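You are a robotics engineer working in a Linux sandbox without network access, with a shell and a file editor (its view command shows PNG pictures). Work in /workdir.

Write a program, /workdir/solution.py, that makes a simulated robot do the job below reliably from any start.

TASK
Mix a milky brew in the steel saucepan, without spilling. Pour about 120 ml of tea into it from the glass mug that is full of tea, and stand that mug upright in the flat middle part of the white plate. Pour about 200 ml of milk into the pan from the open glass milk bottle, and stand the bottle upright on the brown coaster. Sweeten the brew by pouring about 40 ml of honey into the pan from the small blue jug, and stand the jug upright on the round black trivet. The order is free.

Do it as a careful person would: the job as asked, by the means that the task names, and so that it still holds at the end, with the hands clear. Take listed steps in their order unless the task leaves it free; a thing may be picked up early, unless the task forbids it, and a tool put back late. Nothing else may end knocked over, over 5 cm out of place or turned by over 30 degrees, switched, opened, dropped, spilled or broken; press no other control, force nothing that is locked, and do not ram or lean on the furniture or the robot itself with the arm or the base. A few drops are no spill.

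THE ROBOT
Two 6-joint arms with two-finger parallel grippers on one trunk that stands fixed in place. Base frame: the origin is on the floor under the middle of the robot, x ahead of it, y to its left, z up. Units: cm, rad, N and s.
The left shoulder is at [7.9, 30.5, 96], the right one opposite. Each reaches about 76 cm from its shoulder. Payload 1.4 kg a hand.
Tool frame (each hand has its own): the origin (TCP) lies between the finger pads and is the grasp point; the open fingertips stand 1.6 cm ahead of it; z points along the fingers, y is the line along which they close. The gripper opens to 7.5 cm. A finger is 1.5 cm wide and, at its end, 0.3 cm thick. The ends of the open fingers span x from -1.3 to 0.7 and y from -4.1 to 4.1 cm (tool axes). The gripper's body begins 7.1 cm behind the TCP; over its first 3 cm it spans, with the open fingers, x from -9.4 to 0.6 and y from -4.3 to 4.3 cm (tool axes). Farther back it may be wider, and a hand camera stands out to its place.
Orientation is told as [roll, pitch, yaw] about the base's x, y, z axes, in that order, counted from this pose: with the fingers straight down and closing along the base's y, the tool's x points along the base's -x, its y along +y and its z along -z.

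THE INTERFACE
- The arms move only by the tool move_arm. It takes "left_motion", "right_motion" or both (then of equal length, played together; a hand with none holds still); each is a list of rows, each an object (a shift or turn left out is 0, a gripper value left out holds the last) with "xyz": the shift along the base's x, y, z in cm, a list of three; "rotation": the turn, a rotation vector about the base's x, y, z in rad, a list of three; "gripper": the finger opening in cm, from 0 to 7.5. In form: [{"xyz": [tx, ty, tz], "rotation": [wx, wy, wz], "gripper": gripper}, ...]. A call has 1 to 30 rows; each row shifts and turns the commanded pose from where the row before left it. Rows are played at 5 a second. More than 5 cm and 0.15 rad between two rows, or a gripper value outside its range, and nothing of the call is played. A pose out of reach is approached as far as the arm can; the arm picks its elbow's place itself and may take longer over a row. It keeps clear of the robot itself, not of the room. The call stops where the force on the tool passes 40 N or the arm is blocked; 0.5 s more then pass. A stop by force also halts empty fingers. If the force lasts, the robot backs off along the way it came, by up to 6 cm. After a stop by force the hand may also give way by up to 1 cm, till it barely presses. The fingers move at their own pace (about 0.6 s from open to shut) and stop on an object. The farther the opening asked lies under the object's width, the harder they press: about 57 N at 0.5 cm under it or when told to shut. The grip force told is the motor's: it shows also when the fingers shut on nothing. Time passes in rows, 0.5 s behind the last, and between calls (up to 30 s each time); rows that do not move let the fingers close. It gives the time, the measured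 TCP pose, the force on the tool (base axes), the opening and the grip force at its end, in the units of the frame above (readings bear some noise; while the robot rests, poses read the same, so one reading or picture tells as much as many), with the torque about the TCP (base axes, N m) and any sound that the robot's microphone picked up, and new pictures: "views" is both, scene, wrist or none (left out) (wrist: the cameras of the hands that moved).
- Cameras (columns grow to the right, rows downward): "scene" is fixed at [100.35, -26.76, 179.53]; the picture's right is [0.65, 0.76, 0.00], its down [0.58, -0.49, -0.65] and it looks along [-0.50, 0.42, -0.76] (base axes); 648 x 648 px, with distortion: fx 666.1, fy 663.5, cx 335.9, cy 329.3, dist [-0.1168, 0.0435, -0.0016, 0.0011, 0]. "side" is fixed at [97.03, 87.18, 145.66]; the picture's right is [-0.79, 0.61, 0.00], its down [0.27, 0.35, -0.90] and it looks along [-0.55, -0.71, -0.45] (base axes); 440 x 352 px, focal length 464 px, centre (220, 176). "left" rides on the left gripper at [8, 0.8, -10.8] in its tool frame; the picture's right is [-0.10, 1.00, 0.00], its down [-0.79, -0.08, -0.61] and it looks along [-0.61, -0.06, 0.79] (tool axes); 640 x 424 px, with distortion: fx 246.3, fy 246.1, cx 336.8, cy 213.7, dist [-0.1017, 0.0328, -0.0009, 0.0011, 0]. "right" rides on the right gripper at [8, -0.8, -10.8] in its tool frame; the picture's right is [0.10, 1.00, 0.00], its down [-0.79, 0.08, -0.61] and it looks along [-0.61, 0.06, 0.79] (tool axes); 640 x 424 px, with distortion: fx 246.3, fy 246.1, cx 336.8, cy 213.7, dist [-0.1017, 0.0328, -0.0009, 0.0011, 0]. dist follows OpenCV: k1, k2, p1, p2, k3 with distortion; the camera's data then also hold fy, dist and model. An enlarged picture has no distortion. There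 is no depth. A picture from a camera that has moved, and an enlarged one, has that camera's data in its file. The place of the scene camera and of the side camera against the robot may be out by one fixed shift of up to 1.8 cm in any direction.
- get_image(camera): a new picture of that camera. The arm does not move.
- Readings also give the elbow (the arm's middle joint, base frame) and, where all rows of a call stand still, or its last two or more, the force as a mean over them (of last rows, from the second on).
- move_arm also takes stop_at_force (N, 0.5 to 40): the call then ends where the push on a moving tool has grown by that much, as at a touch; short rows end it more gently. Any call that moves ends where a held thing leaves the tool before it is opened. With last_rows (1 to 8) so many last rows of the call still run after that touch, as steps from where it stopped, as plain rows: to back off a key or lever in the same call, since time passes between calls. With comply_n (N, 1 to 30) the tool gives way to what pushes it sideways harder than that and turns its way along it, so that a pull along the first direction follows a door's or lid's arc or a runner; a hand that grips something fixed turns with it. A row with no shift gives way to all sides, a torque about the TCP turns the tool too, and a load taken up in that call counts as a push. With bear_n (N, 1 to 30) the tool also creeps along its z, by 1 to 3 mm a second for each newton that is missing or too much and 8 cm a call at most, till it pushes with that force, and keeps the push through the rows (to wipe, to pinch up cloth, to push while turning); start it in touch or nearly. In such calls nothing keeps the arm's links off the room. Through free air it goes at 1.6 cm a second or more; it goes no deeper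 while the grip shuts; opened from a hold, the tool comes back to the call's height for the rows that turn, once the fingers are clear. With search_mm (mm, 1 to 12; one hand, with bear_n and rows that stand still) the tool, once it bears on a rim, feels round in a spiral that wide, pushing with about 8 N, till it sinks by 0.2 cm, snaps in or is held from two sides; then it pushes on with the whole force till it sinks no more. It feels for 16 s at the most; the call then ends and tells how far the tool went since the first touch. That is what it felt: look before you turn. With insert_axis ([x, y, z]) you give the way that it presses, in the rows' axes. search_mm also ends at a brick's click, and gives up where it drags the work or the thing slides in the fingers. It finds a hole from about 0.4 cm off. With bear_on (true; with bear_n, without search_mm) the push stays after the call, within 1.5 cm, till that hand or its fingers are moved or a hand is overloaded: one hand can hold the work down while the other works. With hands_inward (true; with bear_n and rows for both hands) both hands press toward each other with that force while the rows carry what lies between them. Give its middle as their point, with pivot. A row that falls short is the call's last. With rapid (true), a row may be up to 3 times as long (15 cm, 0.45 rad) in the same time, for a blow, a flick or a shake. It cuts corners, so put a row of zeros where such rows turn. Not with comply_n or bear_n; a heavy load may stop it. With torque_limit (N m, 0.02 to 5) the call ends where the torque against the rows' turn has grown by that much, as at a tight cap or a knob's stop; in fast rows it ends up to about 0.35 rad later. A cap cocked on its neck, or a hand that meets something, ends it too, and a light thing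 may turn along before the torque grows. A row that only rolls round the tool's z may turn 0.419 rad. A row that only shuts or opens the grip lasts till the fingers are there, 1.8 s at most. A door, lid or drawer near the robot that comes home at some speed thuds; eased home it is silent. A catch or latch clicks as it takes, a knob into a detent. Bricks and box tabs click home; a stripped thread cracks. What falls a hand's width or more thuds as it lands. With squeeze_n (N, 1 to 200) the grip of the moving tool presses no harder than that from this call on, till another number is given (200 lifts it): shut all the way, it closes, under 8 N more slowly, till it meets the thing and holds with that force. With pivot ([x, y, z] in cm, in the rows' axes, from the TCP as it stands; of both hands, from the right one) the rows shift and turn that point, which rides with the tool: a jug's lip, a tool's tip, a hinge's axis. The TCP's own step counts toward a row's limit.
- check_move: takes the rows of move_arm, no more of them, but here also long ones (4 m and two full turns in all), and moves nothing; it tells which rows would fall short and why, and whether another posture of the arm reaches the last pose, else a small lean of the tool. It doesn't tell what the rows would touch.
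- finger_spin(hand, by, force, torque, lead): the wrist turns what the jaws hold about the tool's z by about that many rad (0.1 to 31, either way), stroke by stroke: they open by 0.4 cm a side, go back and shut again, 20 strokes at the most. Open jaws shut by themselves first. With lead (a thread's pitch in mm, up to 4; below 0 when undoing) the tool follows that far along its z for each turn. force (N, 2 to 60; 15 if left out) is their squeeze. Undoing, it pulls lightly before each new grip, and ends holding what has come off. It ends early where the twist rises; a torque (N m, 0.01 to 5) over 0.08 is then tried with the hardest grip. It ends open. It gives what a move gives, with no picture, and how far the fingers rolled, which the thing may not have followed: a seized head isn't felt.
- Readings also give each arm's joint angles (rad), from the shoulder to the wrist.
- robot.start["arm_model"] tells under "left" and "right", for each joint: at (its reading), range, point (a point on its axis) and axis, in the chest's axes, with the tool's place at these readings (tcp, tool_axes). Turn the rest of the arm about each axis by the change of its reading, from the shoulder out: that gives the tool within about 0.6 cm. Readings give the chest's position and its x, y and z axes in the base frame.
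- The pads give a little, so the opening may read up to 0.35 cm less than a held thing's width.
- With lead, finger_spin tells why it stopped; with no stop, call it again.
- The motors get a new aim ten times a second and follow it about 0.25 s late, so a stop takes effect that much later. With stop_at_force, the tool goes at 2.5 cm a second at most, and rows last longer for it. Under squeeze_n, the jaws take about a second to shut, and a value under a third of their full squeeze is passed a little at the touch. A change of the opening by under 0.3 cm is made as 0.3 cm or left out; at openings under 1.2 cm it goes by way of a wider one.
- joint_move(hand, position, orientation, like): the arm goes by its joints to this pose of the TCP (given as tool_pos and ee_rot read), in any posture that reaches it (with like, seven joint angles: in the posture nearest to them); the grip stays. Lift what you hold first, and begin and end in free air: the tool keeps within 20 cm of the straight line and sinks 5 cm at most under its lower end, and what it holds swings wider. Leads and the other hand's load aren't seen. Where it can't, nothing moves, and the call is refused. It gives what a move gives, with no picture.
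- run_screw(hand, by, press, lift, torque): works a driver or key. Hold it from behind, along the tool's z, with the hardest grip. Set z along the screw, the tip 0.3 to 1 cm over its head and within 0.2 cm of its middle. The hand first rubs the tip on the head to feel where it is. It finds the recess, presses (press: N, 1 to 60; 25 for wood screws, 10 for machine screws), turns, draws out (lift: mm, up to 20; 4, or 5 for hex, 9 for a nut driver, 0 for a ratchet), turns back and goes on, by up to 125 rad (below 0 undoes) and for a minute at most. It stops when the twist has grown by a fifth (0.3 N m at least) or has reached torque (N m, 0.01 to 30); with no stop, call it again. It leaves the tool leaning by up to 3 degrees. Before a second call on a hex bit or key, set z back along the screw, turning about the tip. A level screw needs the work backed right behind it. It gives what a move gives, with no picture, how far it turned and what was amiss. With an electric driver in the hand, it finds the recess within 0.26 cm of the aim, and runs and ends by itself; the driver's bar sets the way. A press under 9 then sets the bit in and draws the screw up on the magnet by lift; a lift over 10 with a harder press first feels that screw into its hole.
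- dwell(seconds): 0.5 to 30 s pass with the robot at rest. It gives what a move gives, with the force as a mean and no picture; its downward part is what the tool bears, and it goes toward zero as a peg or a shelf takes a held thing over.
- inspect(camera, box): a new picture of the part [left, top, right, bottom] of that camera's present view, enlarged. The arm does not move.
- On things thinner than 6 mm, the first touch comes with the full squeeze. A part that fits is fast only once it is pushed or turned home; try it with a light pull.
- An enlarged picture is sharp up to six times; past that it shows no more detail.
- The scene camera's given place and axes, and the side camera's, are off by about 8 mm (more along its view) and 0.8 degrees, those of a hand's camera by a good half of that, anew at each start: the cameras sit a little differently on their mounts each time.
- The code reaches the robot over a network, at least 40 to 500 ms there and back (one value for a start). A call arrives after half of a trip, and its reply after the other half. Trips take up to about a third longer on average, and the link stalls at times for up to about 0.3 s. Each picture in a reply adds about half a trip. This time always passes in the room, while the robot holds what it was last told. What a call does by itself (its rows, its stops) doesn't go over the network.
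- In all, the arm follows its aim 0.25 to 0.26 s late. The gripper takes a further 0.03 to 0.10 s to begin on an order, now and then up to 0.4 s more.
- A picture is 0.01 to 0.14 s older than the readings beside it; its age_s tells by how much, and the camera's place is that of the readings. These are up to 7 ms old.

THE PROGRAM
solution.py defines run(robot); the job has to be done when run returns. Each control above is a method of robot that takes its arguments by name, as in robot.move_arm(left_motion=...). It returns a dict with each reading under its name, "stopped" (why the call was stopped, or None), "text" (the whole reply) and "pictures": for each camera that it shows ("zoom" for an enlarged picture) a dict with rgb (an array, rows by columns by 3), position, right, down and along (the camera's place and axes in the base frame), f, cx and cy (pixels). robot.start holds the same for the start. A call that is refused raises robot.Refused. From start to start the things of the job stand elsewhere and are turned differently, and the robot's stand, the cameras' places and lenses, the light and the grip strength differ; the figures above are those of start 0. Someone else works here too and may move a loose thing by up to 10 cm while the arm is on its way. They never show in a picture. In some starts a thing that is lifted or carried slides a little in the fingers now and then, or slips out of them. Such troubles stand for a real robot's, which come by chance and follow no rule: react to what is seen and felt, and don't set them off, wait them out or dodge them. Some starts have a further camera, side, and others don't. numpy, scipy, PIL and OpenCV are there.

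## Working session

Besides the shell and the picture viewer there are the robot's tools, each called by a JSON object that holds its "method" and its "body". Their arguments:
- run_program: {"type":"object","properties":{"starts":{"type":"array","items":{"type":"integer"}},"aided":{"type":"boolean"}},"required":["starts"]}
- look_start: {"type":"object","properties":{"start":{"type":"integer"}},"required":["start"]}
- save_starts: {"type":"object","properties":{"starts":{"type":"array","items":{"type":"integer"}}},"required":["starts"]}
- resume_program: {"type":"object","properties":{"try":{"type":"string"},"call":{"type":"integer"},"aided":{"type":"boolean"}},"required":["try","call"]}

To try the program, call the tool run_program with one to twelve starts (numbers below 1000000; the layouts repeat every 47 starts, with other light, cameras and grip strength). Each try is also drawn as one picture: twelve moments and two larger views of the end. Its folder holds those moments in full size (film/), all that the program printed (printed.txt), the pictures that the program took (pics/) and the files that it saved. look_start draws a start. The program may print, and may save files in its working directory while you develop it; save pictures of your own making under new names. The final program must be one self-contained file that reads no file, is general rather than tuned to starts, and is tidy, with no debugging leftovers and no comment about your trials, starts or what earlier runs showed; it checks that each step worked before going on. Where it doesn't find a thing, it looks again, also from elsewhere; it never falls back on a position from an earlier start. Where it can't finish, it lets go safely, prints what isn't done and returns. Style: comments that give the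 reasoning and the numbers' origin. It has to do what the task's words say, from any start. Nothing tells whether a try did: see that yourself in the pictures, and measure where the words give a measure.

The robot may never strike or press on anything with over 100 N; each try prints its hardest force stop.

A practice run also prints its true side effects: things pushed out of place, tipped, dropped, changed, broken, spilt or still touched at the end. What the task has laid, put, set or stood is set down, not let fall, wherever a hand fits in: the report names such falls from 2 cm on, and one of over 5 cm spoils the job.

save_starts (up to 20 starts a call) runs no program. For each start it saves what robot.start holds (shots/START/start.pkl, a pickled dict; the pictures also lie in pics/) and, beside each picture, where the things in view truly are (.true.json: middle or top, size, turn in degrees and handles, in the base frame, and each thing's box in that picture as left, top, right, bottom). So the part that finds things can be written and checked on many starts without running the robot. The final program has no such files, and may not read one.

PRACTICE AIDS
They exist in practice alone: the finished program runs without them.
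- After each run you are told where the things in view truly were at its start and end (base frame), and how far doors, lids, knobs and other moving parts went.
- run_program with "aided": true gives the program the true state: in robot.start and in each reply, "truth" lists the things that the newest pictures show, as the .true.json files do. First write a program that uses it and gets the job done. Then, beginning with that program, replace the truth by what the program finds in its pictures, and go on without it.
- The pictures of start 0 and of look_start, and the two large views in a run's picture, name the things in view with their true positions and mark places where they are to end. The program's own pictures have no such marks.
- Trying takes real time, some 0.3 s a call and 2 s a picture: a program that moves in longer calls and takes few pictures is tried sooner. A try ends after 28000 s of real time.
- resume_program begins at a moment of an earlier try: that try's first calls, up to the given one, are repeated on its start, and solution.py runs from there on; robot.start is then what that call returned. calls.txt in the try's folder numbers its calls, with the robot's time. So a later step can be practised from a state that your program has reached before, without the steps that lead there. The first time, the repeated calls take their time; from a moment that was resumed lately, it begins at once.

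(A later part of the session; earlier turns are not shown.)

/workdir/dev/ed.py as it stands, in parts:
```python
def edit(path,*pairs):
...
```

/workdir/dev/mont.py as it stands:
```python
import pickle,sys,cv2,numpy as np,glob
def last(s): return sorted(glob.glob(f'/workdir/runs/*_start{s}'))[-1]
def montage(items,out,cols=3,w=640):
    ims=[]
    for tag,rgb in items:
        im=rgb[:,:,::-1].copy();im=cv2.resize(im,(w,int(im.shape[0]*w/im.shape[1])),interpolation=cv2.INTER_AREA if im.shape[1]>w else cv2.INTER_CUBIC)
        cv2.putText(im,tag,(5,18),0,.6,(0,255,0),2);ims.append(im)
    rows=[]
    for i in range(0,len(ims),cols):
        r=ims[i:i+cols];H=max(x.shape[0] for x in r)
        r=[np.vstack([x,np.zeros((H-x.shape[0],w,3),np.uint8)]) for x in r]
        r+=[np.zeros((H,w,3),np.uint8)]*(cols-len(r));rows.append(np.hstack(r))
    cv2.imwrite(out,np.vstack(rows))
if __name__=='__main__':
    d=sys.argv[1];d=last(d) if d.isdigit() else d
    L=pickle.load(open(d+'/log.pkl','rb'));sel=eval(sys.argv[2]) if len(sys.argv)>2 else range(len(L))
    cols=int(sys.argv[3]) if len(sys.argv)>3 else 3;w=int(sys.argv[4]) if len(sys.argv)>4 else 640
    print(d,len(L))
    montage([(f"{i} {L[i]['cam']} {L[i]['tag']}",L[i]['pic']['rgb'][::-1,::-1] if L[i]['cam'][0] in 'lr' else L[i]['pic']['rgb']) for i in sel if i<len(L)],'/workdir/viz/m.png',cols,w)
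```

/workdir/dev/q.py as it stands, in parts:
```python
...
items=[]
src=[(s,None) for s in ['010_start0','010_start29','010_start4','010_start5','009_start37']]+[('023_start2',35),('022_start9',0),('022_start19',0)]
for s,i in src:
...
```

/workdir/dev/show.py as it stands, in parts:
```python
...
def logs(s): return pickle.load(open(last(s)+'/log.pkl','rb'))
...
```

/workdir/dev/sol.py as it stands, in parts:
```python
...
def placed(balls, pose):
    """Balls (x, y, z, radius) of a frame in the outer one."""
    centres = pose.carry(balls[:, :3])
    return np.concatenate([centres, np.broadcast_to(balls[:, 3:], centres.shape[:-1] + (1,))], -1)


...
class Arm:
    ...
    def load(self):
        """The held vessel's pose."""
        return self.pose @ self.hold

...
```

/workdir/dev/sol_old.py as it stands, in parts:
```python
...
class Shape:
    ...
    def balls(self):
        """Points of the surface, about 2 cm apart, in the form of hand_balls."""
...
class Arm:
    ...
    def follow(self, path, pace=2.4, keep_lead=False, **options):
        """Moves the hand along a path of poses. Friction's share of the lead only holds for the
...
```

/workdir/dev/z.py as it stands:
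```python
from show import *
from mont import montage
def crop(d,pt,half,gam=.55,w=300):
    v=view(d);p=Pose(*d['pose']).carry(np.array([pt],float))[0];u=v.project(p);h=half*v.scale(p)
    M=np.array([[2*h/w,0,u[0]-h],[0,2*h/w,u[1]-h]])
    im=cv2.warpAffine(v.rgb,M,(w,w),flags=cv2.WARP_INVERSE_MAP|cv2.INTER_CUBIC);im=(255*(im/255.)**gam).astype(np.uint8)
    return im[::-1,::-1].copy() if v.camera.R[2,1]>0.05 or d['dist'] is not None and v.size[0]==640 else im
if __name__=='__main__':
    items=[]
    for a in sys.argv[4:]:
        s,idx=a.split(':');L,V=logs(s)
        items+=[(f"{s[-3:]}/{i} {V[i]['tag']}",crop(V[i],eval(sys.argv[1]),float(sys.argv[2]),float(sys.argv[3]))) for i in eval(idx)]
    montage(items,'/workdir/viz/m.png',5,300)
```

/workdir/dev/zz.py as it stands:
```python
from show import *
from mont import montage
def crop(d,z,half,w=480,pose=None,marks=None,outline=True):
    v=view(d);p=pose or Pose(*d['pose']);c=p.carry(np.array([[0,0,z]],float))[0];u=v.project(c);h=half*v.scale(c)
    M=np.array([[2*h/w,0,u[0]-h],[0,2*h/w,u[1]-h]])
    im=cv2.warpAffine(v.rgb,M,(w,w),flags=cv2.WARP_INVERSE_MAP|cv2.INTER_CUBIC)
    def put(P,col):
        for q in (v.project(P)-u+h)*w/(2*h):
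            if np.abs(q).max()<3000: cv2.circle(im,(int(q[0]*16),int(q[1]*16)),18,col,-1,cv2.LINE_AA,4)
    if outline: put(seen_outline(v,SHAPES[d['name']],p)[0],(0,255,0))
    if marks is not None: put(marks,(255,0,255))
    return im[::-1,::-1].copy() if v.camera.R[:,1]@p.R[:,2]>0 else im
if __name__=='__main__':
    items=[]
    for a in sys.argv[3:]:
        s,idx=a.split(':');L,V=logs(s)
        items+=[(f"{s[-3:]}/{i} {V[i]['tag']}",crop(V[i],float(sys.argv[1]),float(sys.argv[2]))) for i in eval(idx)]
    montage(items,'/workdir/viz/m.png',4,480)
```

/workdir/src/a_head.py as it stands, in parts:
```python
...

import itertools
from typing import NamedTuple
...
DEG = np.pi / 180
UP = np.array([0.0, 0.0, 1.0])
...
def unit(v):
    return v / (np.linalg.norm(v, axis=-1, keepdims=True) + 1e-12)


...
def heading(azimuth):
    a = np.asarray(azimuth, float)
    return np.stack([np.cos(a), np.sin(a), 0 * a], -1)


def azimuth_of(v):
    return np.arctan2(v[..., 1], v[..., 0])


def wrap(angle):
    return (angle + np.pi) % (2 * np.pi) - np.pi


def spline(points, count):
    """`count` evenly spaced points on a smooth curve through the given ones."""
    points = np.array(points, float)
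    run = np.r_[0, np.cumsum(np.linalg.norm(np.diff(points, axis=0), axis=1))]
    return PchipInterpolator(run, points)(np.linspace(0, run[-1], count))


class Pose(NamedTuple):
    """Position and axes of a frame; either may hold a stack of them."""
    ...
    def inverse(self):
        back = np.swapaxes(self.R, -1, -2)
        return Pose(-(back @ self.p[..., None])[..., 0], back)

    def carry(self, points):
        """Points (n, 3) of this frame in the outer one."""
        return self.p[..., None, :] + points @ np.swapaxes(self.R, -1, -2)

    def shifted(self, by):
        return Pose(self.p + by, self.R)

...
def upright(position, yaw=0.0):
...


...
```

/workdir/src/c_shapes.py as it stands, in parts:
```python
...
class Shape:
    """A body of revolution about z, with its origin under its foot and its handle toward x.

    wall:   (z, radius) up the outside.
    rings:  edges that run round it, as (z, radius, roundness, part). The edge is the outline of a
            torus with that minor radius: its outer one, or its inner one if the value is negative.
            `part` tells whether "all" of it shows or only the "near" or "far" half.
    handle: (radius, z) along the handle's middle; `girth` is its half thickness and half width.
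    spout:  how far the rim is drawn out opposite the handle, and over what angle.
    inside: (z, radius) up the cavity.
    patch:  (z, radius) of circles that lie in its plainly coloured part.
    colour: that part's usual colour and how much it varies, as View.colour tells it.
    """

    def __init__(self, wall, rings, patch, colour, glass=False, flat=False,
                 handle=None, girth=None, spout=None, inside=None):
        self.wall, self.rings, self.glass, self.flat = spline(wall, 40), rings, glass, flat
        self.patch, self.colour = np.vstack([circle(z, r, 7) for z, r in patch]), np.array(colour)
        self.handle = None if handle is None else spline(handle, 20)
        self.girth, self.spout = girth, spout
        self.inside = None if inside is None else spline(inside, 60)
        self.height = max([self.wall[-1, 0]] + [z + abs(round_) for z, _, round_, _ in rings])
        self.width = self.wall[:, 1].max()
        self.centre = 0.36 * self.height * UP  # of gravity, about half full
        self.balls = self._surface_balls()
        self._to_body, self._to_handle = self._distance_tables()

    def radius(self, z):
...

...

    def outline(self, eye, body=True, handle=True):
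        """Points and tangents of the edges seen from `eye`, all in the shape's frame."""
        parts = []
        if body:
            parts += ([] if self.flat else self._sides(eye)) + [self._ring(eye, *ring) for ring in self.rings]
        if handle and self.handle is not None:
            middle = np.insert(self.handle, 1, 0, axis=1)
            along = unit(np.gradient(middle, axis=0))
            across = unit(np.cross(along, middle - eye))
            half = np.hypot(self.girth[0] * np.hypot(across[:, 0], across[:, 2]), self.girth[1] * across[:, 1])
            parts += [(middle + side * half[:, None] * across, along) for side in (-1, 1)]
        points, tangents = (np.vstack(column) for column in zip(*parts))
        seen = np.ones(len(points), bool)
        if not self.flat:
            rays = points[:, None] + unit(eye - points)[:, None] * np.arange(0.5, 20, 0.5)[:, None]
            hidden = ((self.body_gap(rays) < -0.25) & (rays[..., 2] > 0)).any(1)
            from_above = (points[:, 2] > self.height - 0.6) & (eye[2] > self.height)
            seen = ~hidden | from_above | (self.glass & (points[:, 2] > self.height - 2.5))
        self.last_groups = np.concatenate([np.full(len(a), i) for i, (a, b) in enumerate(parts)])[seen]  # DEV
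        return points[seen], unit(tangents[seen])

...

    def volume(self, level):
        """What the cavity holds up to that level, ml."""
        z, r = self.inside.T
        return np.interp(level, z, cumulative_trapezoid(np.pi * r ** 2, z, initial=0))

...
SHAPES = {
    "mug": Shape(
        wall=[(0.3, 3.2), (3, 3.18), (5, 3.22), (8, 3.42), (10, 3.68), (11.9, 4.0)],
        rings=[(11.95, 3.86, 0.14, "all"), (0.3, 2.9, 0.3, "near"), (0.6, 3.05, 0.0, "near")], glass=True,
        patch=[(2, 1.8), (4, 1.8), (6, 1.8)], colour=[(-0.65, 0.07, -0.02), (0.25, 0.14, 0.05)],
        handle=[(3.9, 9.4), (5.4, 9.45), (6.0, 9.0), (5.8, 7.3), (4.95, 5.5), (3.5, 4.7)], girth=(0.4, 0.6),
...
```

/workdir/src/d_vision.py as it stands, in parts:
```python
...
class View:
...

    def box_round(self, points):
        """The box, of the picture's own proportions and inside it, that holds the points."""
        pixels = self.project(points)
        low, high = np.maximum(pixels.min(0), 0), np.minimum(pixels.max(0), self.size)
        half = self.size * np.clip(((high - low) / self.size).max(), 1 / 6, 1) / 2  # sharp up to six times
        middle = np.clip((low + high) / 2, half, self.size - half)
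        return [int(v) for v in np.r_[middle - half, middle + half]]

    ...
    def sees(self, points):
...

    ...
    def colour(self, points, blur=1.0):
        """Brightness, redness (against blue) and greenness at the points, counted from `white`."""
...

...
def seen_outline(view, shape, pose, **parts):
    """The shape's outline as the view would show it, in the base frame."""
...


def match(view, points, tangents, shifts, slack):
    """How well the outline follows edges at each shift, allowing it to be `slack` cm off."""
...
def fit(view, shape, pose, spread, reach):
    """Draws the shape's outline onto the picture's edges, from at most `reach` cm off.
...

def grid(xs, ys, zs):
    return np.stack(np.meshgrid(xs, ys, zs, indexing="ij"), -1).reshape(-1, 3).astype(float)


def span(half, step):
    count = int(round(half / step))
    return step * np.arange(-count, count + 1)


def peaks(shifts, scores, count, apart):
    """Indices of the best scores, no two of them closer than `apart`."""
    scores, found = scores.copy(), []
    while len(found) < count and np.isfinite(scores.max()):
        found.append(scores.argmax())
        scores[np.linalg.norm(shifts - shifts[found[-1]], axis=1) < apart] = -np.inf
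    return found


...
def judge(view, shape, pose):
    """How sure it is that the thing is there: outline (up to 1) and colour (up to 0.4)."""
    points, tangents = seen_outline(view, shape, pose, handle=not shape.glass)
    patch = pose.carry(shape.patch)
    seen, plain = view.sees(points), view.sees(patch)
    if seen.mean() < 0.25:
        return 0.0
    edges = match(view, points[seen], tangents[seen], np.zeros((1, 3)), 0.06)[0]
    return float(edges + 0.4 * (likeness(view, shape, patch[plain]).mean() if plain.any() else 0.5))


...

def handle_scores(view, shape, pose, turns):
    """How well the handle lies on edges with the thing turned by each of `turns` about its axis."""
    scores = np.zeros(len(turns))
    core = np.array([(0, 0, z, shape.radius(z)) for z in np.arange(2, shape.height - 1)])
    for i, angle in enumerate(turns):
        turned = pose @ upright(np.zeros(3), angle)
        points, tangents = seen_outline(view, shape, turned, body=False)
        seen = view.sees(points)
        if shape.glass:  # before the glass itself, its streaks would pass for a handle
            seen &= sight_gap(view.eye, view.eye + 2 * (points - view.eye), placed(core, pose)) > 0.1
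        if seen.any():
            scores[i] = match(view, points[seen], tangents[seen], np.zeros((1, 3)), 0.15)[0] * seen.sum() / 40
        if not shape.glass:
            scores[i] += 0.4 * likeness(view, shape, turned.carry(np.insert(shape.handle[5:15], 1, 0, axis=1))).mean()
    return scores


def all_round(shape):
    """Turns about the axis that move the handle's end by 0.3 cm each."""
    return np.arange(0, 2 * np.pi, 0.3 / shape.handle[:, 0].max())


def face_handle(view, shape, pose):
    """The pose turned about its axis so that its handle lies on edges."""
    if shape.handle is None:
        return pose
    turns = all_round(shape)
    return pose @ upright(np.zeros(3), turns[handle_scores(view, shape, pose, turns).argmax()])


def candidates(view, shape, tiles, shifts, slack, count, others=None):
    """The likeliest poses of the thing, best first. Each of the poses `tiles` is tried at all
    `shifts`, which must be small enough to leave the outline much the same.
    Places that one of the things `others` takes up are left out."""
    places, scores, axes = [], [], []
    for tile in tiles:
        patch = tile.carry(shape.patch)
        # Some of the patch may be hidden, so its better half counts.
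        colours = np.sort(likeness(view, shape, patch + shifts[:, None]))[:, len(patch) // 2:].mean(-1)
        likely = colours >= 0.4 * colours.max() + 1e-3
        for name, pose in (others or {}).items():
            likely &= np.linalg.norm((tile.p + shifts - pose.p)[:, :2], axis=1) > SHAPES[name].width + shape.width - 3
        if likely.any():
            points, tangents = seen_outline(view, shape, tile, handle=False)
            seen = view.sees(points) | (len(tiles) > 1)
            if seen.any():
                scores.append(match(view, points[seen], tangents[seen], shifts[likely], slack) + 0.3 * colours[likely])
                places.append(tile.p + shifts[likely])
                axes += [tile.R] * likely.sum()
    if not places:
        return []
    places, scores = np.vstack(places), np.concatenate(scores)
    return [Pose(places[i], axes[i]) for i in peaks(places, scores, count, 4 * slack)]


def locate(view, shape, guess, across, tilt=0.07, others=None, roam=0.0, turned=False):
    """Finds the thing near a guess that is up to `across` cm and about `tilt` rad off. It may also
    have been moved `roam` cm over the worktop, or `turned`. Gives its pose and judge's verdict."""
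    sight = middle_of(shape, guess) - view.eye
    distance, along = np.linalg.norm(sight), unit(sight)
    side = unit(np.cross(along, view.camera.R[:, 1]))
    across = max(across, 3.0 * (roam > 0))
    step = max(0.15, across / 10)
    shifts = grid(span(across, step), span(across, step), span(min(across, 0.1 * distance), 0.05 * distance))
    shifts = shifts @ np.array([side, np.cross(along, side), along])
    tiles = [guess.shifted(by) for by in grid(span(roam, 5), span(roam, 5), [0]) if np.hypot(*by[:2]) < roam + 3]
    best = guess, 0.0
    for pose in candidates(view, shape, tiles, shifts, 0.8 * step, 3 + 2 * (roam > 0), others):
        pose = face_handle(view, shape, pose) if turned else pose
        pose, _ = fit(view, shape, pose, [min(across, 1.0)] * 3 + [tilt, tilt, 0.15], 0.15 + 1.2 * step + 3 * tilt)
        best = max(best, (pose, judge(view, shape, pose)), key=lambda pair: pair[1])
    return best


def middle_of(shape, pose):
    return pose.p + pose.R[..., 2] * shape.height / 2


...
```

View /workdir/viz/m.png

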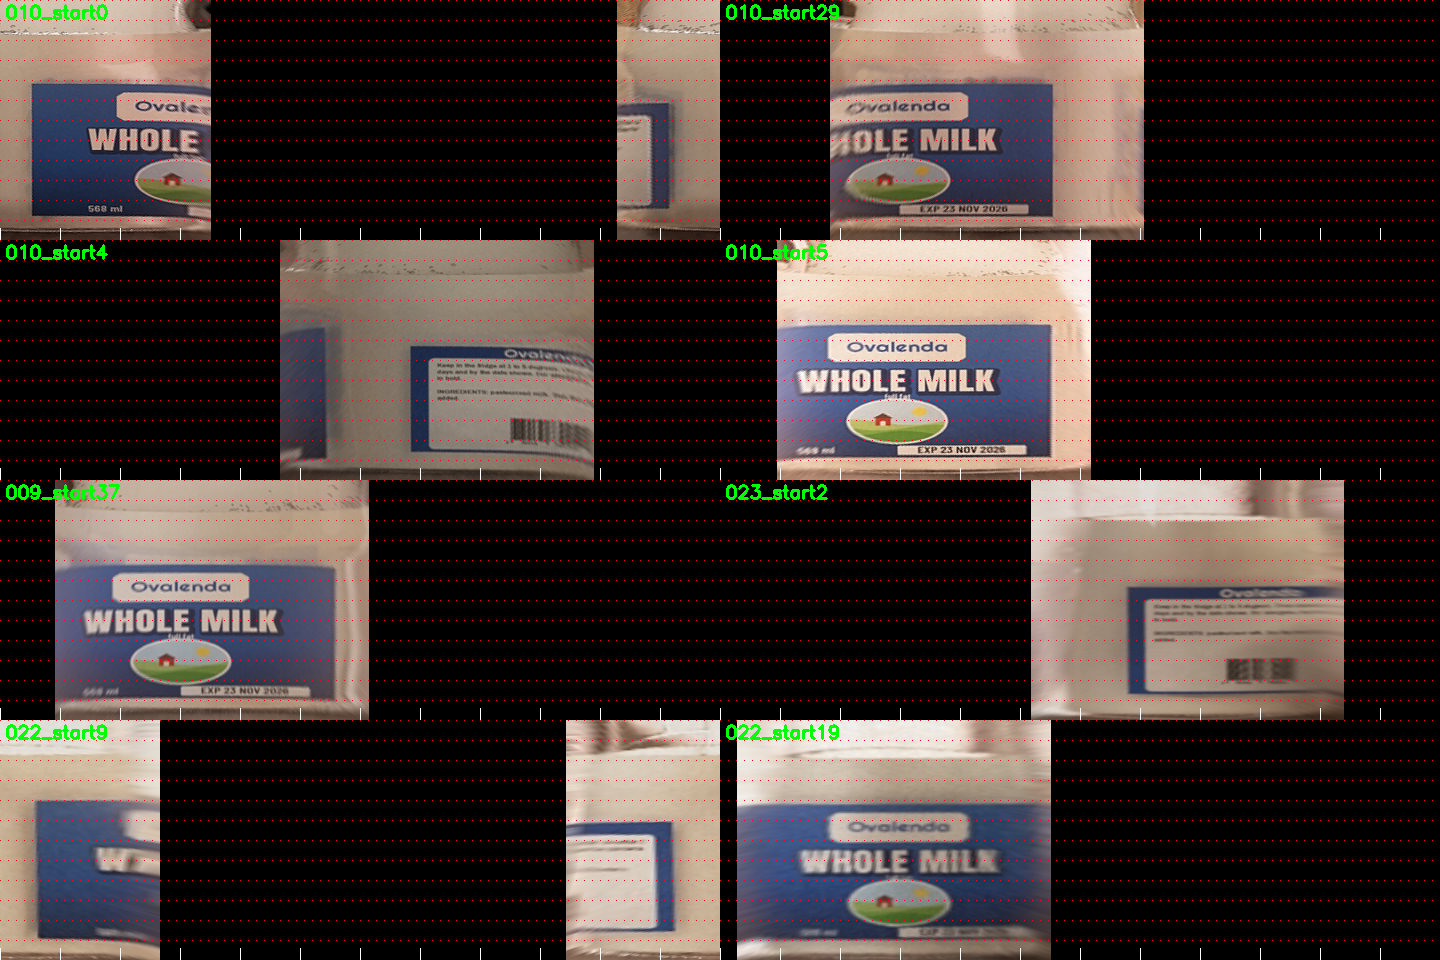

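```bash
cd /workdir/dev; export OMP_NUM_THREADS=1 OPENBLAS_NUM_THREADS=1; python3 - <<'E'
from ed import edit
edit('c_shapes.py',
 ("    inside: (z, radius) up the cavity.\n","    labels: (azimuth, half the angle it spans, bottom, top) of each paper label.\n    inside: (z, radius) up the cavity.\n"),
 ("handle=None, girth=None, spout=None, inside=None):","handle=None, girth=None, spout=None, labels=(), inside=None):"),
 ("self.girth, self.spout = girth, spout","self.girth, self.spout, self.labels = girth, spout, labels"),
 ('''    def outline(self, eye, body=True, handle=True):
        """Points and tangents of the edges seen from `eye`, all in the shape's frame."""''',
  '''    def outline(self, eye, body=True, details=True):
        """Points and tangents of the edges seen from `eye`, all in the shape's frame.
        The details are the edges that tell how it is turned."""'''),
 ("        if handle and self.handle is not None:\n","        if details:\n            parts += [self._label(eye, *label) for label in self.labels]\n        if details and self.handle is not None:\n"),
 ("    def volume(self, level):",'''    def _label(self, eye, middle, half, bottom, top):
        angles = middle + np.linspace(-half, half, 17)
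        edge = np.vstack([grid(angles, [bottom, top], [0]), grid(angles[[0, -1]], np.linspace(bottom, top, 7), [1])])
        out = heading(edge[:, 0])
        points = out * self.radius(edge[:, 1:2]) + edge[:, 1:2] * UP
        near = (out * unit(eye - points)).sum(1) > 0.2
        return points[near], np.where(edge[:, 2:], UP, np.cross(UP, out))[near]

    def labelled(self, azimuths, heights, margin):
        """Whether those places of the wall lie under a label, or within `margin` cm of one."""
        covered = np.zeros(np.broadcast_shapes(np.shape(azimuths), np.shape(heights)), bool)
        for middle, half, _, top in self.labels:
            covered |= (np.abs(wrap(azimuths - middle)) < half + margin / self.width) & (heights < top + margin)
        return covered

    def volume(self, level):'''),
 ("        glass=True,\n        patch=[(9.0","        glass=True, labels=[(0.0, 75 * DEG, 1.2, 7.8), (np.pi, 65 * DEG, 1.5, 6.75)],\n        patch=[(9.0"),
 ("its handle toward x.","its handle or front toward x."))
edit('d_vision.py',
 ("def grid(xs, ys, zs):","def peaks(",""),
 ("seen_outline(view, shape, pose, handle=not shape.glass)","seen_outline(view, shape, pose, details=not shape.glass)"),
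 ("def handle_scores(view, shape, pose, turns):","    scores = np.zeros(len(turns))",'''def label_scores(view, shape, pose, turns):
    """How well the blue of the labels is where it should be with the bottle turned by each of `turns`.
    The front label is blue but for its print; the back one is white with a blue border."""
    angles = np.arange(0, 2 * np.pi, 2 * DEG)
    points = pose.carry(heading(angles) * shape.width + np.array([3.5, 4.5, 5.5])[:, None, None] * UP)
    seen = view.sees(points) & ((heading(angles) @ pose.R.T * unit(view.eye - points)).sum(-1) > 0.25)
    blue = (np.clip((-0.55 - view.colour(points)[..., 1]) / 0.15, -1, 1) * seen).mean(0)
    expected = np.interp(np.abs(wrap(angles - turns[:, None])) / DEG,
                         [30, 40, 72, 78, 112, 118, 122, 128], [0.2, 1, 1, -1, -1, 1, 1, -1])
    return expected @ blue / 75


def turn_scores(view, shape, pose, turns):
    """How well the handle lies on edges with the thing turned by each of `turns` about its axis."""
    if shape.labels:
        return label_scores(view, shape, pose, turns)
'''),
 ("def all_round(shape):","def candidates(",'''def all_round(shape):
    """Turns about the axis that move the thing's outermost point by 0.3 cm each."""
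    return np.arange(0, 2 * np.pi, 0.3 / np.hypot(*shape.balls[:, :2].T).max())


def faced(view, shape, pose):
    """The pose turned about its axis so that its details are where the picture has them."""
    if shape.flat:
        return pose
    turns = all_round(shape)
    return pose @ upright(np.zeros(3), turns[turn_scores(view, shape, pose, turns).argmax()])


'''),
 ("tile, handle=False)","tile, details=False)"),
 ("face_handle(view, shape, pose) if turned","faced(view, shape, pose) if turned"),
 ("def middle_of(shape, pose):",'''def follow(view, shape, guess, shifts, spread):
    """Finds the thing at one of small `shifts` from where it was; the least shift wins a tie."""
    points, tangents = seen_outline(view, shape, guess)
    seen = view.sees(points)
    if not seen.any():
        return guess, 0.0
    scores = match(view, points[seen], tangents[seen], shifts, 0.08) - 0.04 * np.linalg.norm(shifts, axis=1)
    pose, _ = fit(view, shape, guess.shifted(shifts[scores.argmax()]), spread, 0.2 + 4 * max(spread[3:5]))
    return pose, judge(view, shape, pose)


def middle_of(shape, pose):'''),
 ("    def box_round(self, points):",'''    def within(self, frame):
        """The same picture with its camera and screens told in another frame."""
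        view = copy.copy(self)
        view.camera, view.screens = frame.inverse() @ self.camera, placed(self.screens, frame.inverse())
        view.eye = view.camera.p
        return view

    def box_round(self, points):'''))
edit('a_head.py',("import itertools","import copy\nimport itertools"),
 ("def spline(points, count):",'''def grid(xs, ys, zs):
    return np.stack(np.meshgrid(xs, ys, zs, indexing="ij"), -1).reshape(-1, 3).astype(float)


def span(half, step):
    count = int(round(half / step))
    return step * np.arange(-count, count + 1)


def spline(points, count):'''))
E
./build.sh; cat > t20.py <<'E'
from zz import *
import time
def grip_frame(tool,load):
    y=tool.R[:,1];z=unit(load.R[:,2]-y*(y@load.R[:,2]));return Pose(load.p-y*(y@(load.p-tool.p)),np.c_[np.cross(y,z),y,z])
items=[]
for s,name,idx in [('023_start2','bottle',[35,36,37,38]),('022_start9','bottle',[0,1,2,3]),('022_start19','bottle',[0,1,2,3]),('011_start0','bottle',[0,1,2,3]),
                   ('023_start2','mug',[24,25,26,27]),('022_start3','mug',[0,1,2,3]),('022_start6','mug',[0,1,2,3]),('011_start0','mug',[25,26,27,28])]:
    L,V=logs(s);sh=SHAPES[name];p=Pose(*V[idx[0]]['pose']);p=upright(p.p+[.5,.5,.5],azimuth_of(p.R[:,0]));p0=p
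    for k,i in enumerate(idx):
        v=view(V[i]);t=time.time()
        if k==0: p,sure=locate(v,sh,p,2.5,.07,turned=True)
        else: p,sure=follow(v,sh,p,grid(*[span(.8,.1)]*3),[.3]*3+[.012,.012,.1])
        print(s,name,p.p-p0.p,p.R[:2,2]/DEG,round(azimuth_of(p.R[:,0])/DEG),round(sure,2),round(time.time()-t,2))
        if k in(0,3): items.append((f'{s} {i}',crop(V[i],*((9,11) if name=='bottle' else (6,8)),360,p)))
montage(items,'/workdir/viz/m.png',4,360)
E
python3 t20.py
```

```text
023_start2 bottle [-1.31  0.04  0.08] [-0.14 -1.87] 8 0.73 0.21
023_start2 bottle [-1.48  0.13  0.17] [-0.55 -1.77] 8 0.79 0.19
023_start2 bottle [-1.45  0.2   0.1 ] [-0.79 -1.72] 8 0.71 0.14
023_start2 bottle [-1.46  0.25  0.06] [-1.12 -1.76] 8 0.68 0.13
022_start9 bottle [-0.67 -0.52 -0.46] [ 3.89 -2.02] -86 0.72 0.2
022_start9 bottle [-0.56 -0.81 -0.31] [ 3.88 -2.09] -86 0.66 0.21
022_start9 bottle [-0.6  -0.98 -0.09] [ 3.64 -1.82] -87 0.53 0.18
022_start9 bottle [-0.55 -1.09  0.02] [ 4.31 -2.  ] -86 0.8 0.15
022_start19 bottle [-0.66 -0.42 -0.47] [2.09 1.27] 159 0.84 0.19
022_start19 bottle [-0.81 -0.57 -0.35] [2.   1.55] 160 0.74 0.15
022_start19 bottle [-0.75 -0.49 -0.34] [1.54 1.56] 161 0.71 0.16
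022_start19 bottle [-0.72 -0.37 -0.32] [1.34 1.58] 161 0.7 0.16
011_start0 bottle [ 0.51  0.19 -0.15] [-1.81 -4.04] 6 0.76 0.2
011_start0 bottle [0.56 0.1  0.04] [-1.93 -3.99] 6 0.75 0.21
011_start0 bottle [0.33 0.29 0.19] [-1.89 -3.89] 6 0.6 0.15
011_start0 bottle [-0.    0.13 -0.13] [-1.98 -3.22] 4 0.76 0.14
023_start2 mug [-1.27 -0.66 -0.48] [4.92 1.43] -116 0.51 0.43
023_start2 mug [-1.42 -0.52 -0.18] [5.21 1.4 ] -117 0.54 0.16
023_start2 mug [-1.23 -0.45 -0.24] [5.1  1.43] -118 0.56 0.14
023_start2 mug [-1.01 -0.17 -0.27] [5.14 1.8 ] -116 0.57 0.14
022_start3 mug [-0.91 -0.68 -0.59] [3.71 4.17] 58 0.6 0.46
022_start3 mug [-0.8  -0.59 -0.6 ] [3.8  4.46] 55 0.64 0.14
022_start3 mug [-1.03 -0.5  -0.58] [3.5  4.24] 56 0.64 0.14
022_start3 mug [-0.51 -0.09 -1.03] [3.93 4.23] 52 0.61 0.17
022_start6 mug [-1.7  -0.99 -0.22] [5.91 7.28] 58 0.54 0.4
022_start6 mug [-1.18 -0.8  -0.41] [5.21 7.99] 62 0.61 0.17
022_start6 mug [-1.71 -1.01  0.26] [5.08 7.98] 62 0.56 0.15
022_start6 mug [-1.03 -0.77 -0.14] [4.31 8.63] 67 0.62 0.13
011_start0 mug [-0.34 -0.45 -0.48] [ 0.53 -1.45] -15 0.7 0.42
011_start0 mug [-0.63 -0.45 -0.74] [ 0.62 -1.46] -16 0.7 0.15
011_start0 mug [-0.72 -0.52 -0.59] [ 0.9  -1.48] -17 0.76 0.15
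011_start0 mug [-1.02 -0.62 -0.34] [ 0.75 -1.69] -21 0.75 0.13
```

View /workdir/viz/m.png

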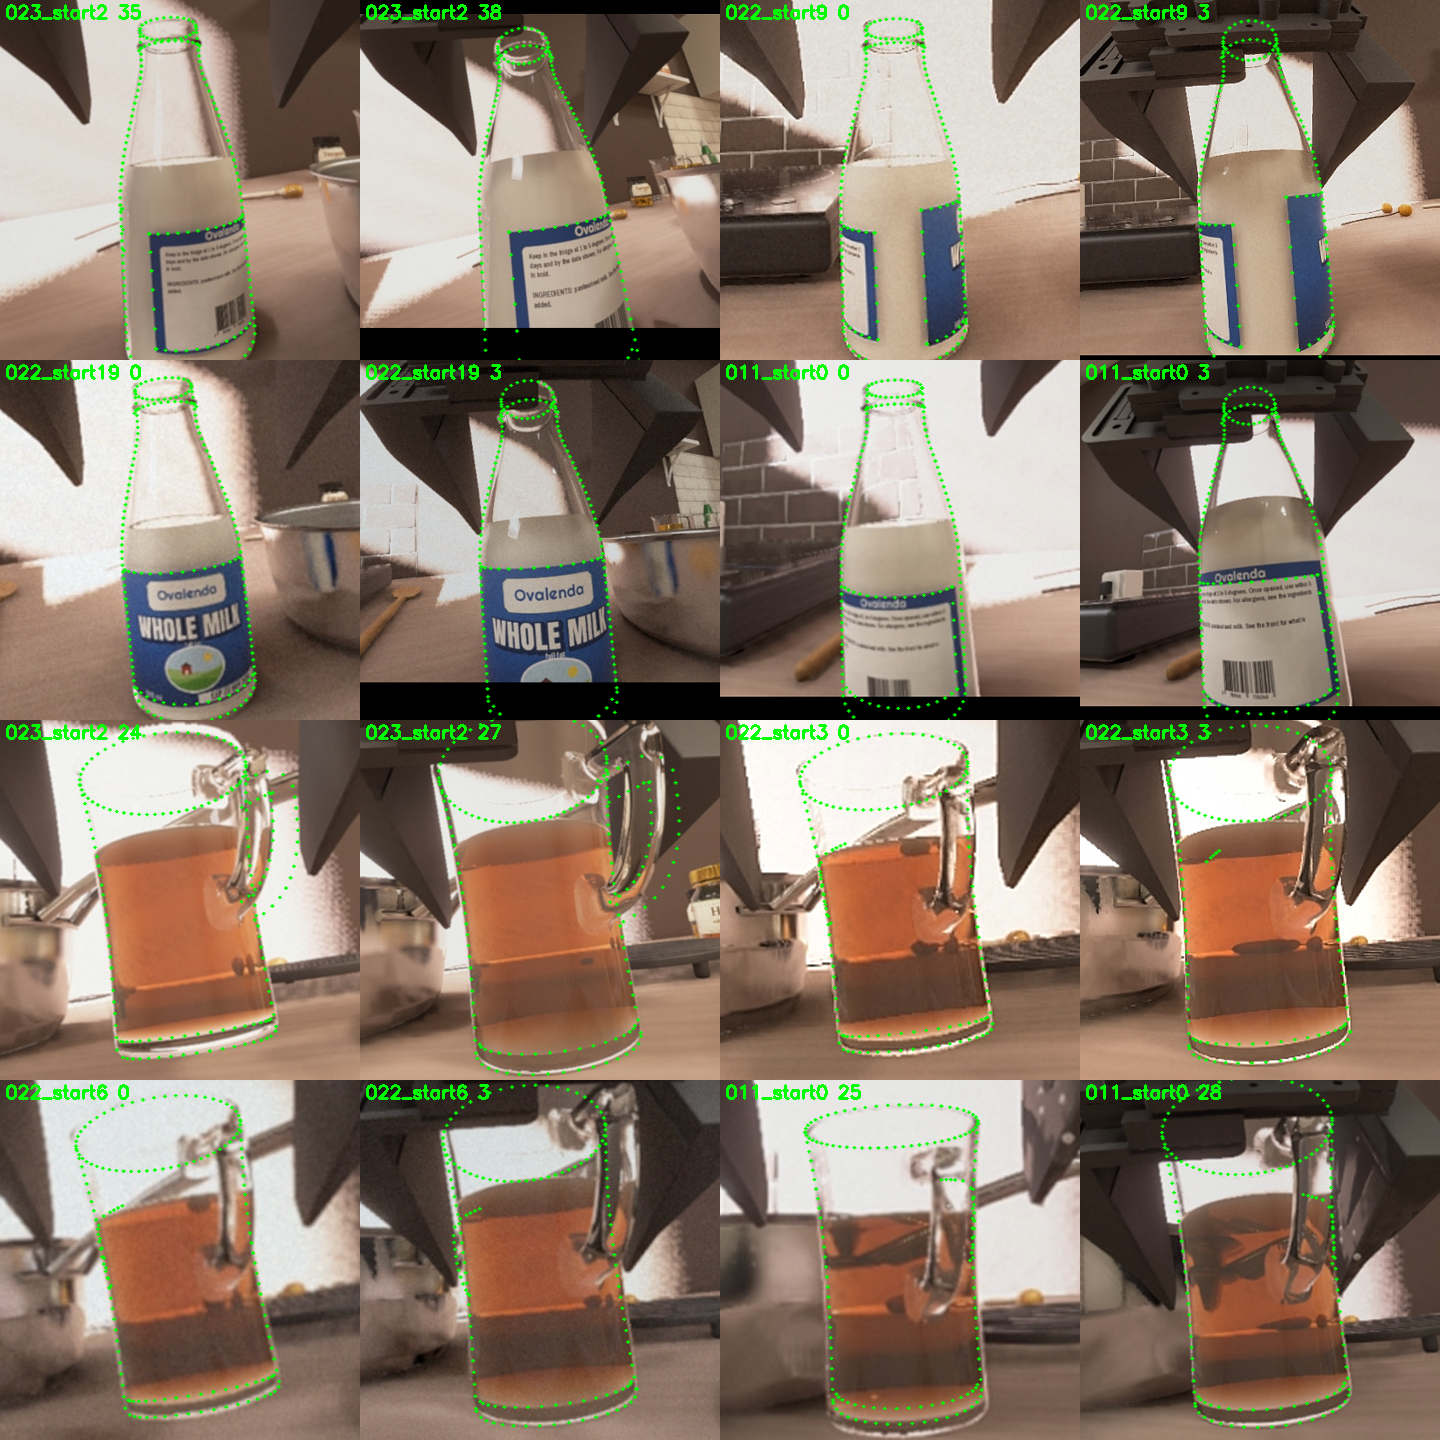

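```bash
cd /workdir/dev; cat t8.py | head -70; cat truthmap.py | head -30; cat p5.py | head -60
```

```text
from show import *
import time
items=[]
for s in [0,5,19,29,4]:
    L,V=logs(s);T={k:Pose(*p) for k,p in V[0]['truth'].items()};M={};o='';H={}
    for d in V[1:8]:
        v=view(d);n=d['name'];S=SHAPES[n];t0=time.time();p,sc=locate(v,S,T[n],4,.012);M[n]=stood(v,S,p,90)
        o+=f" | {n} {sc:.2f} dz {p.p[2]-90:.1f}"
        if S.handle is not None: H[n]=[handle_scores(v,S,upright(p.p,azimuth_of(T[n].R[:,0])),all_round(S))]
        if n=='pan': items.append((f'{n} {sc:.2f}',drawn(v,[(n,p)])))
    print(s,o)
    for d,dz in (V[8],V[9]),(V[10],V[11]):
        v=view(d);F={}
        for n in SHAPES:
            v.screens=np.vstack([view(d).screens]+[thing_screens(k,M[k]) for k in M if k!=n and not SHAPES[k].flat])
            p,sc=locate(v,SHAPES[n],M[n],6,.05);F[n]=p,sc
        G={n:F[n][0] for n in F if F[n][1]>.7};R,sh=resect(v,G,M)
        res=[np.degrees(np.linalg.norm(R@unit(middle_of(SHAPES[n],G[n])-v.eye)-unit(middle_of(SHAPES[n],M[n])-v.eye-sh))) for n in G]
        print('   ',d['tag'],np.array([F[n][1] for n in F]),'rot',np.degrees(turn_vector(R)).round(1),'shift',sh,'true',np.mean([M[n].p-T[n].p for n in M],0),'res',np.round(res,1))
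        if s in(0,5):items.append((d['tag'],drawn(v,[(n,F[n][0]) for n in F])))
        for n in H:
            w=view(dz) if n=='mug' else view(d);w.camera=Pose(w.eye+sh,R@w.camera.R);w.eye=w.camera.p;S=SHAPES[n]
            w.screens=np.vstack([thing_screens(k,M[k]) for k in M if k!=n and not SHAPES[k].flat])
            p,sc=locate(w,S,M[n],1.,.015);H[n].append(handle_scores(w,S,upright(p.p,azimuth_of(T[n].R[:,0])),all_round(S))*(sc>.6))
    for n in H:
        a=np.degrees(wrap(all_round(SHAPES[n])));t=sum(H[n]);far=np.abs(a)>(25 if n!='pan' else 6)
        print('      ',n,[(int(a[h.argmax()]),round(float(h.max()),2)) for h in H[n]],'sum',round(a[t.argmax()],1),round(t.max(),2),round(t[far].max(),2))
sheet(items,3,640)
NAMES={'glass mug':'mug','steel saucepan':'pan','glass milk bottle':'bottle','milk jug':'jug','white plate':'plate','coaster':'coaster','trivet':'trivet'}
def truth_map(truth):
    T={}
    for t in truth:
        n=NAMES.get(t['name'])
        if not n or n in T: continue
        c=np.array(t.get('centre',t.get('top')),float);y=np.radians(t['yaw'])
        c=c-heading(y)*{'mug':1.2,'pan':9.2,'jug':1.85}.get(n,0);c[2]=t['foot_top_z'][0] if 'foot_top_z' in t else 90
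        T[n]=upright(c,y)
    return T
def main(robot):
    a=Arm(robot,'left');q=a.angles(a.pose);a.centre=np.array([-3.5,0,1.4]);a.weight=7.3
    a.command=tool_pose('left',q-np.array([0.12,1.65,3.71,8.58,0.03,-0.01])*DEG)
    def play(cs,**o):
        poses=chain(a.command,cs);a.command=poses.at(-1)
        st=a.play([{"xyz":s.tolist(),"rotation":t.tolist()} for s,t in zip(*gap_between(poses.at(slice(-1)),poses.at(slice(1,None))))],**o)
        if st: a.command=a.commands_for(a.pose,6.7)
        return st
    def move(end,n=14,**o):
        q0=a.angles(a.command);q1=a.angles(end);q=q0+(q1-q0)*np.linspace(0,1,n+1)[1:,None]
        return play(tool_pose('left',q),**o)
    J4=np.array([0,0,0,3,0,0])*DEG
    def home(h):
        q=a.angles(a.commands_for(h,7.3));q0=a.angles(a.command);t=np.linspace(0,1,15)[1:,None]
        st=play(tool_pose('left',np.vstack([q0+(q-J4-q0)*t,q-J4+J4*t[1::2]])))
        if st: print('R home',st[:60])
        return q
    def rep(tag,st): print('R',tag,'dq',(a.angles(a.pose)-a.angles(a.command))/DEG,'z %.1f'%a.pose.p[2],'T',robot.last['left_torque'],robot.last['left_contact_force'],(st or 'ok')[:70])
    def zs(dz): return a.command.shifted(np.cumsum(dz)[:,None]*UP)
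    for pitch in (24,18,12,6,18,12):
      for p in ([56.9,18.5,119],[56.9,30,119],[63,30,114]):
        h=Pose(np.array(p,float),tool_axes(azimuth_of(np.array(p)-shoulder('left')),pitch*DEG))
        q=home(h.shifted(-2*UP));st=play(zs([.5]*4))
        if st: print('R prep blocked')
        c=a.command;st=play(zs([-.75]*4));rep(f'{pitch} {p} cmdpitch {-np.arcsin(c.R[2,2])/DEG:.0f}',st)
```

```bash
cd /workdir/dev; export OMP_NUM_THREADS=1 OPENBLAS_NUM_THREADS=1; cat > q.py <<'E'
from zz import *
items=[];L,V=logs('023_start2');S=SHAPES['jug']
for i in (0,23):
    v=view(V[i]);p=Pose(*V[i]['pose']);p,s=locate(v,S,p,.8,.04,turned=True);e=p.inverse().carry(v.eye[None])[0];print(s,e,p.R[:2,2]/DEG)
    az=azimuth_of(e)+np.pi+np.linspace(-.5,.5,11);z=np.arange(1,7,.2);r=np.interp(z,*S.inside.T)
    P=p.carry((heading(az)[None]*r[:,None,None]+z[:,None,None]*UP).reshape(-1,3)).reshape(len(z),-1,3)
    print(np.c_[z,v.colour(P).mean(1)[:,:2]].T)
    im=crop(V[i],8,5,640,p,P[::5].reshape(-1,3));items.append((str(i),(255*(im/255)**.6).astype(np.uint8)))
montage(items,'/workdir/viz/m.png',2,640)
E
python3 q.py
```

```text
0.4230692641861985 [-1.9   8.79 24.8 ] [-0.44  4.33]
[[ 1.    1.2   1.4   1.6   1.8   2.    2.2   2.4   2.6   2.8   3.    3.2   3.4   3.6   3.8   4.    4.2   4.4   4.6   4.8   5.    5.2   5.4   5.6   5.8   6.    6.2   6.4   6.6   6.8 ]
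 [-1.17 -1.18 -1.18 -1.17 -1.16 -1.14 -1.12 -1.08 -1.02 -0.97 -0.93 -0.96 -1.03 -1.07 -1.02 -0.94 -0.87 -0.82 -0.78 -0.74 -0.72 -0.71 -0.69 -0.67 -0.64 -0.62 -0.6  -0.58 -0.56 -0.55]
 [-0.2  -0.21 -0.21 -0.22 -0.24 -0.24 -0.28 -0.29 -0.3  -0.33 -0.44 -0.55 -0.67 -0.77 -0.8  -0.79 -0.79 -0.79 -0.79 -0.79 -0.79 -0.79 -0.79 -0.8  -0.81 -0.8  -0.81 -0.81 -0.81 -0.82]]
0.40655237925370014 [ 5.08  9.06 24.03] [-2.37 -0.16]
[[ 1.    1.2   1.4   1.6   1.8   2.    2.2   2.4   2.6   2.8   3.    3.2   3.4   3.6   3.8   4.    4.2   4.4   4.6   4.8   5.    5.2   5.4   5.6   5.8   6.    6.2   6.4   6.6   6.8 ]
 [-0.72 -0.66 -0.58 -0.53 -0.51 -0.47 -0.44 -0.41 -0.38 -0.36 -0.34 -0.32 -0.31 -0.3  -0.29 -0.28 -0.26 -0.21 -0.17 -0.14 -0.11 -0.07 -0.04 -0.01  0.01  0.03  0.05  0.06  0.05  0.05]
 [-0.79 -0.77 -0.73 -0.76 -0.83 -0.84 -0.85 -0.85 -0.85 -0.85 -0.85 -0.85 -0.85 -0.85 -0.85 -0.85 -0.84 -0.82 -0.81 -0.81 -0.79 -0.69 -0.53 -0.43 -0.35 -0.27 -0.2  -0.14 -0.09 -0.03]]
```

View /workdir/viz/m.png

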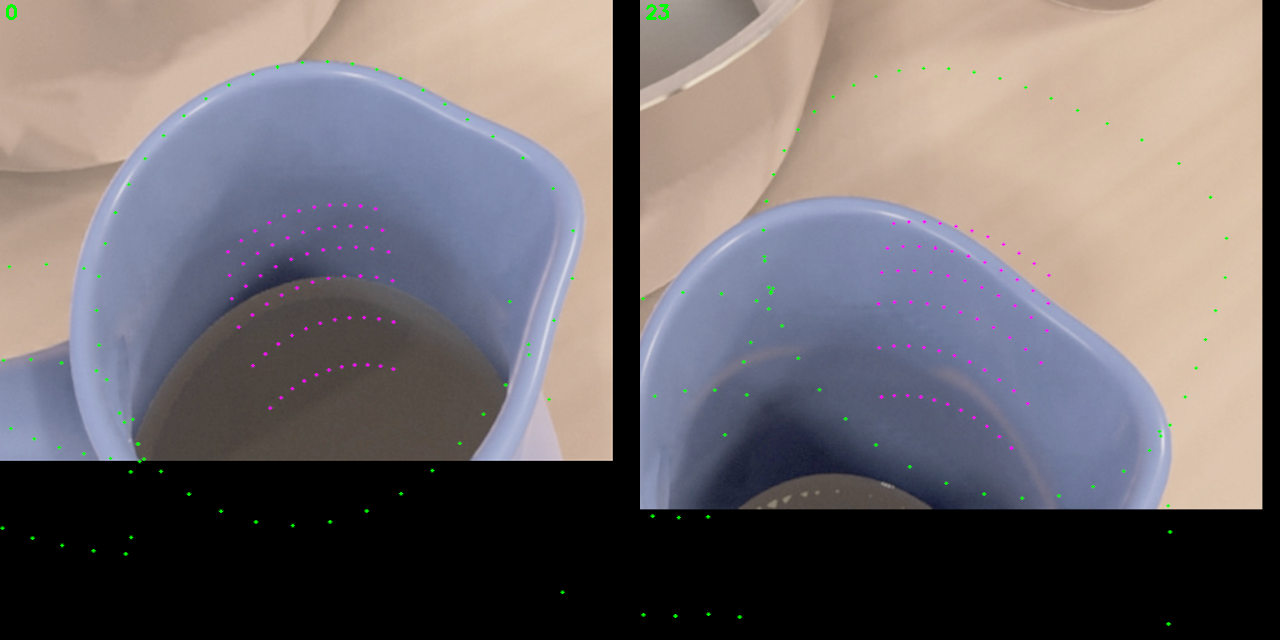

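```bash
cd /workdir/dev; export OMP_NUM_THREADS=1 OPENBLAS_NUM_THREADS=1; cat > q.py <<'E'
from zz import *
import z as Z
items=[];S=SHAPES['jug']
for s,idx in [('023_start1',range(9,17)),('023_start2',range(9,17)),('022_start13',range(10,18)),('022_start26',range(10,18)),('022_start34',range(10,18))]:
    L,V=logs(s);hold=None
    for i in idx:
        d=V[i];v=view(d);p=Pose(*d['pose'])
        p,sure=follow(v,S,p,grid(*[span(.6,.2)]*3),[.3]*3+[.03,.03,.2]);d['pose']=tuple(p)
        items.append((f"{d['true']} {sure:.2f}",Z.crop(d,(-2.6,0,9.8),2.6,.5,230)))
montage(items,'/workdir/viz/m.png',8,230)
E
python3 q.py
```

```text
(no output)
```

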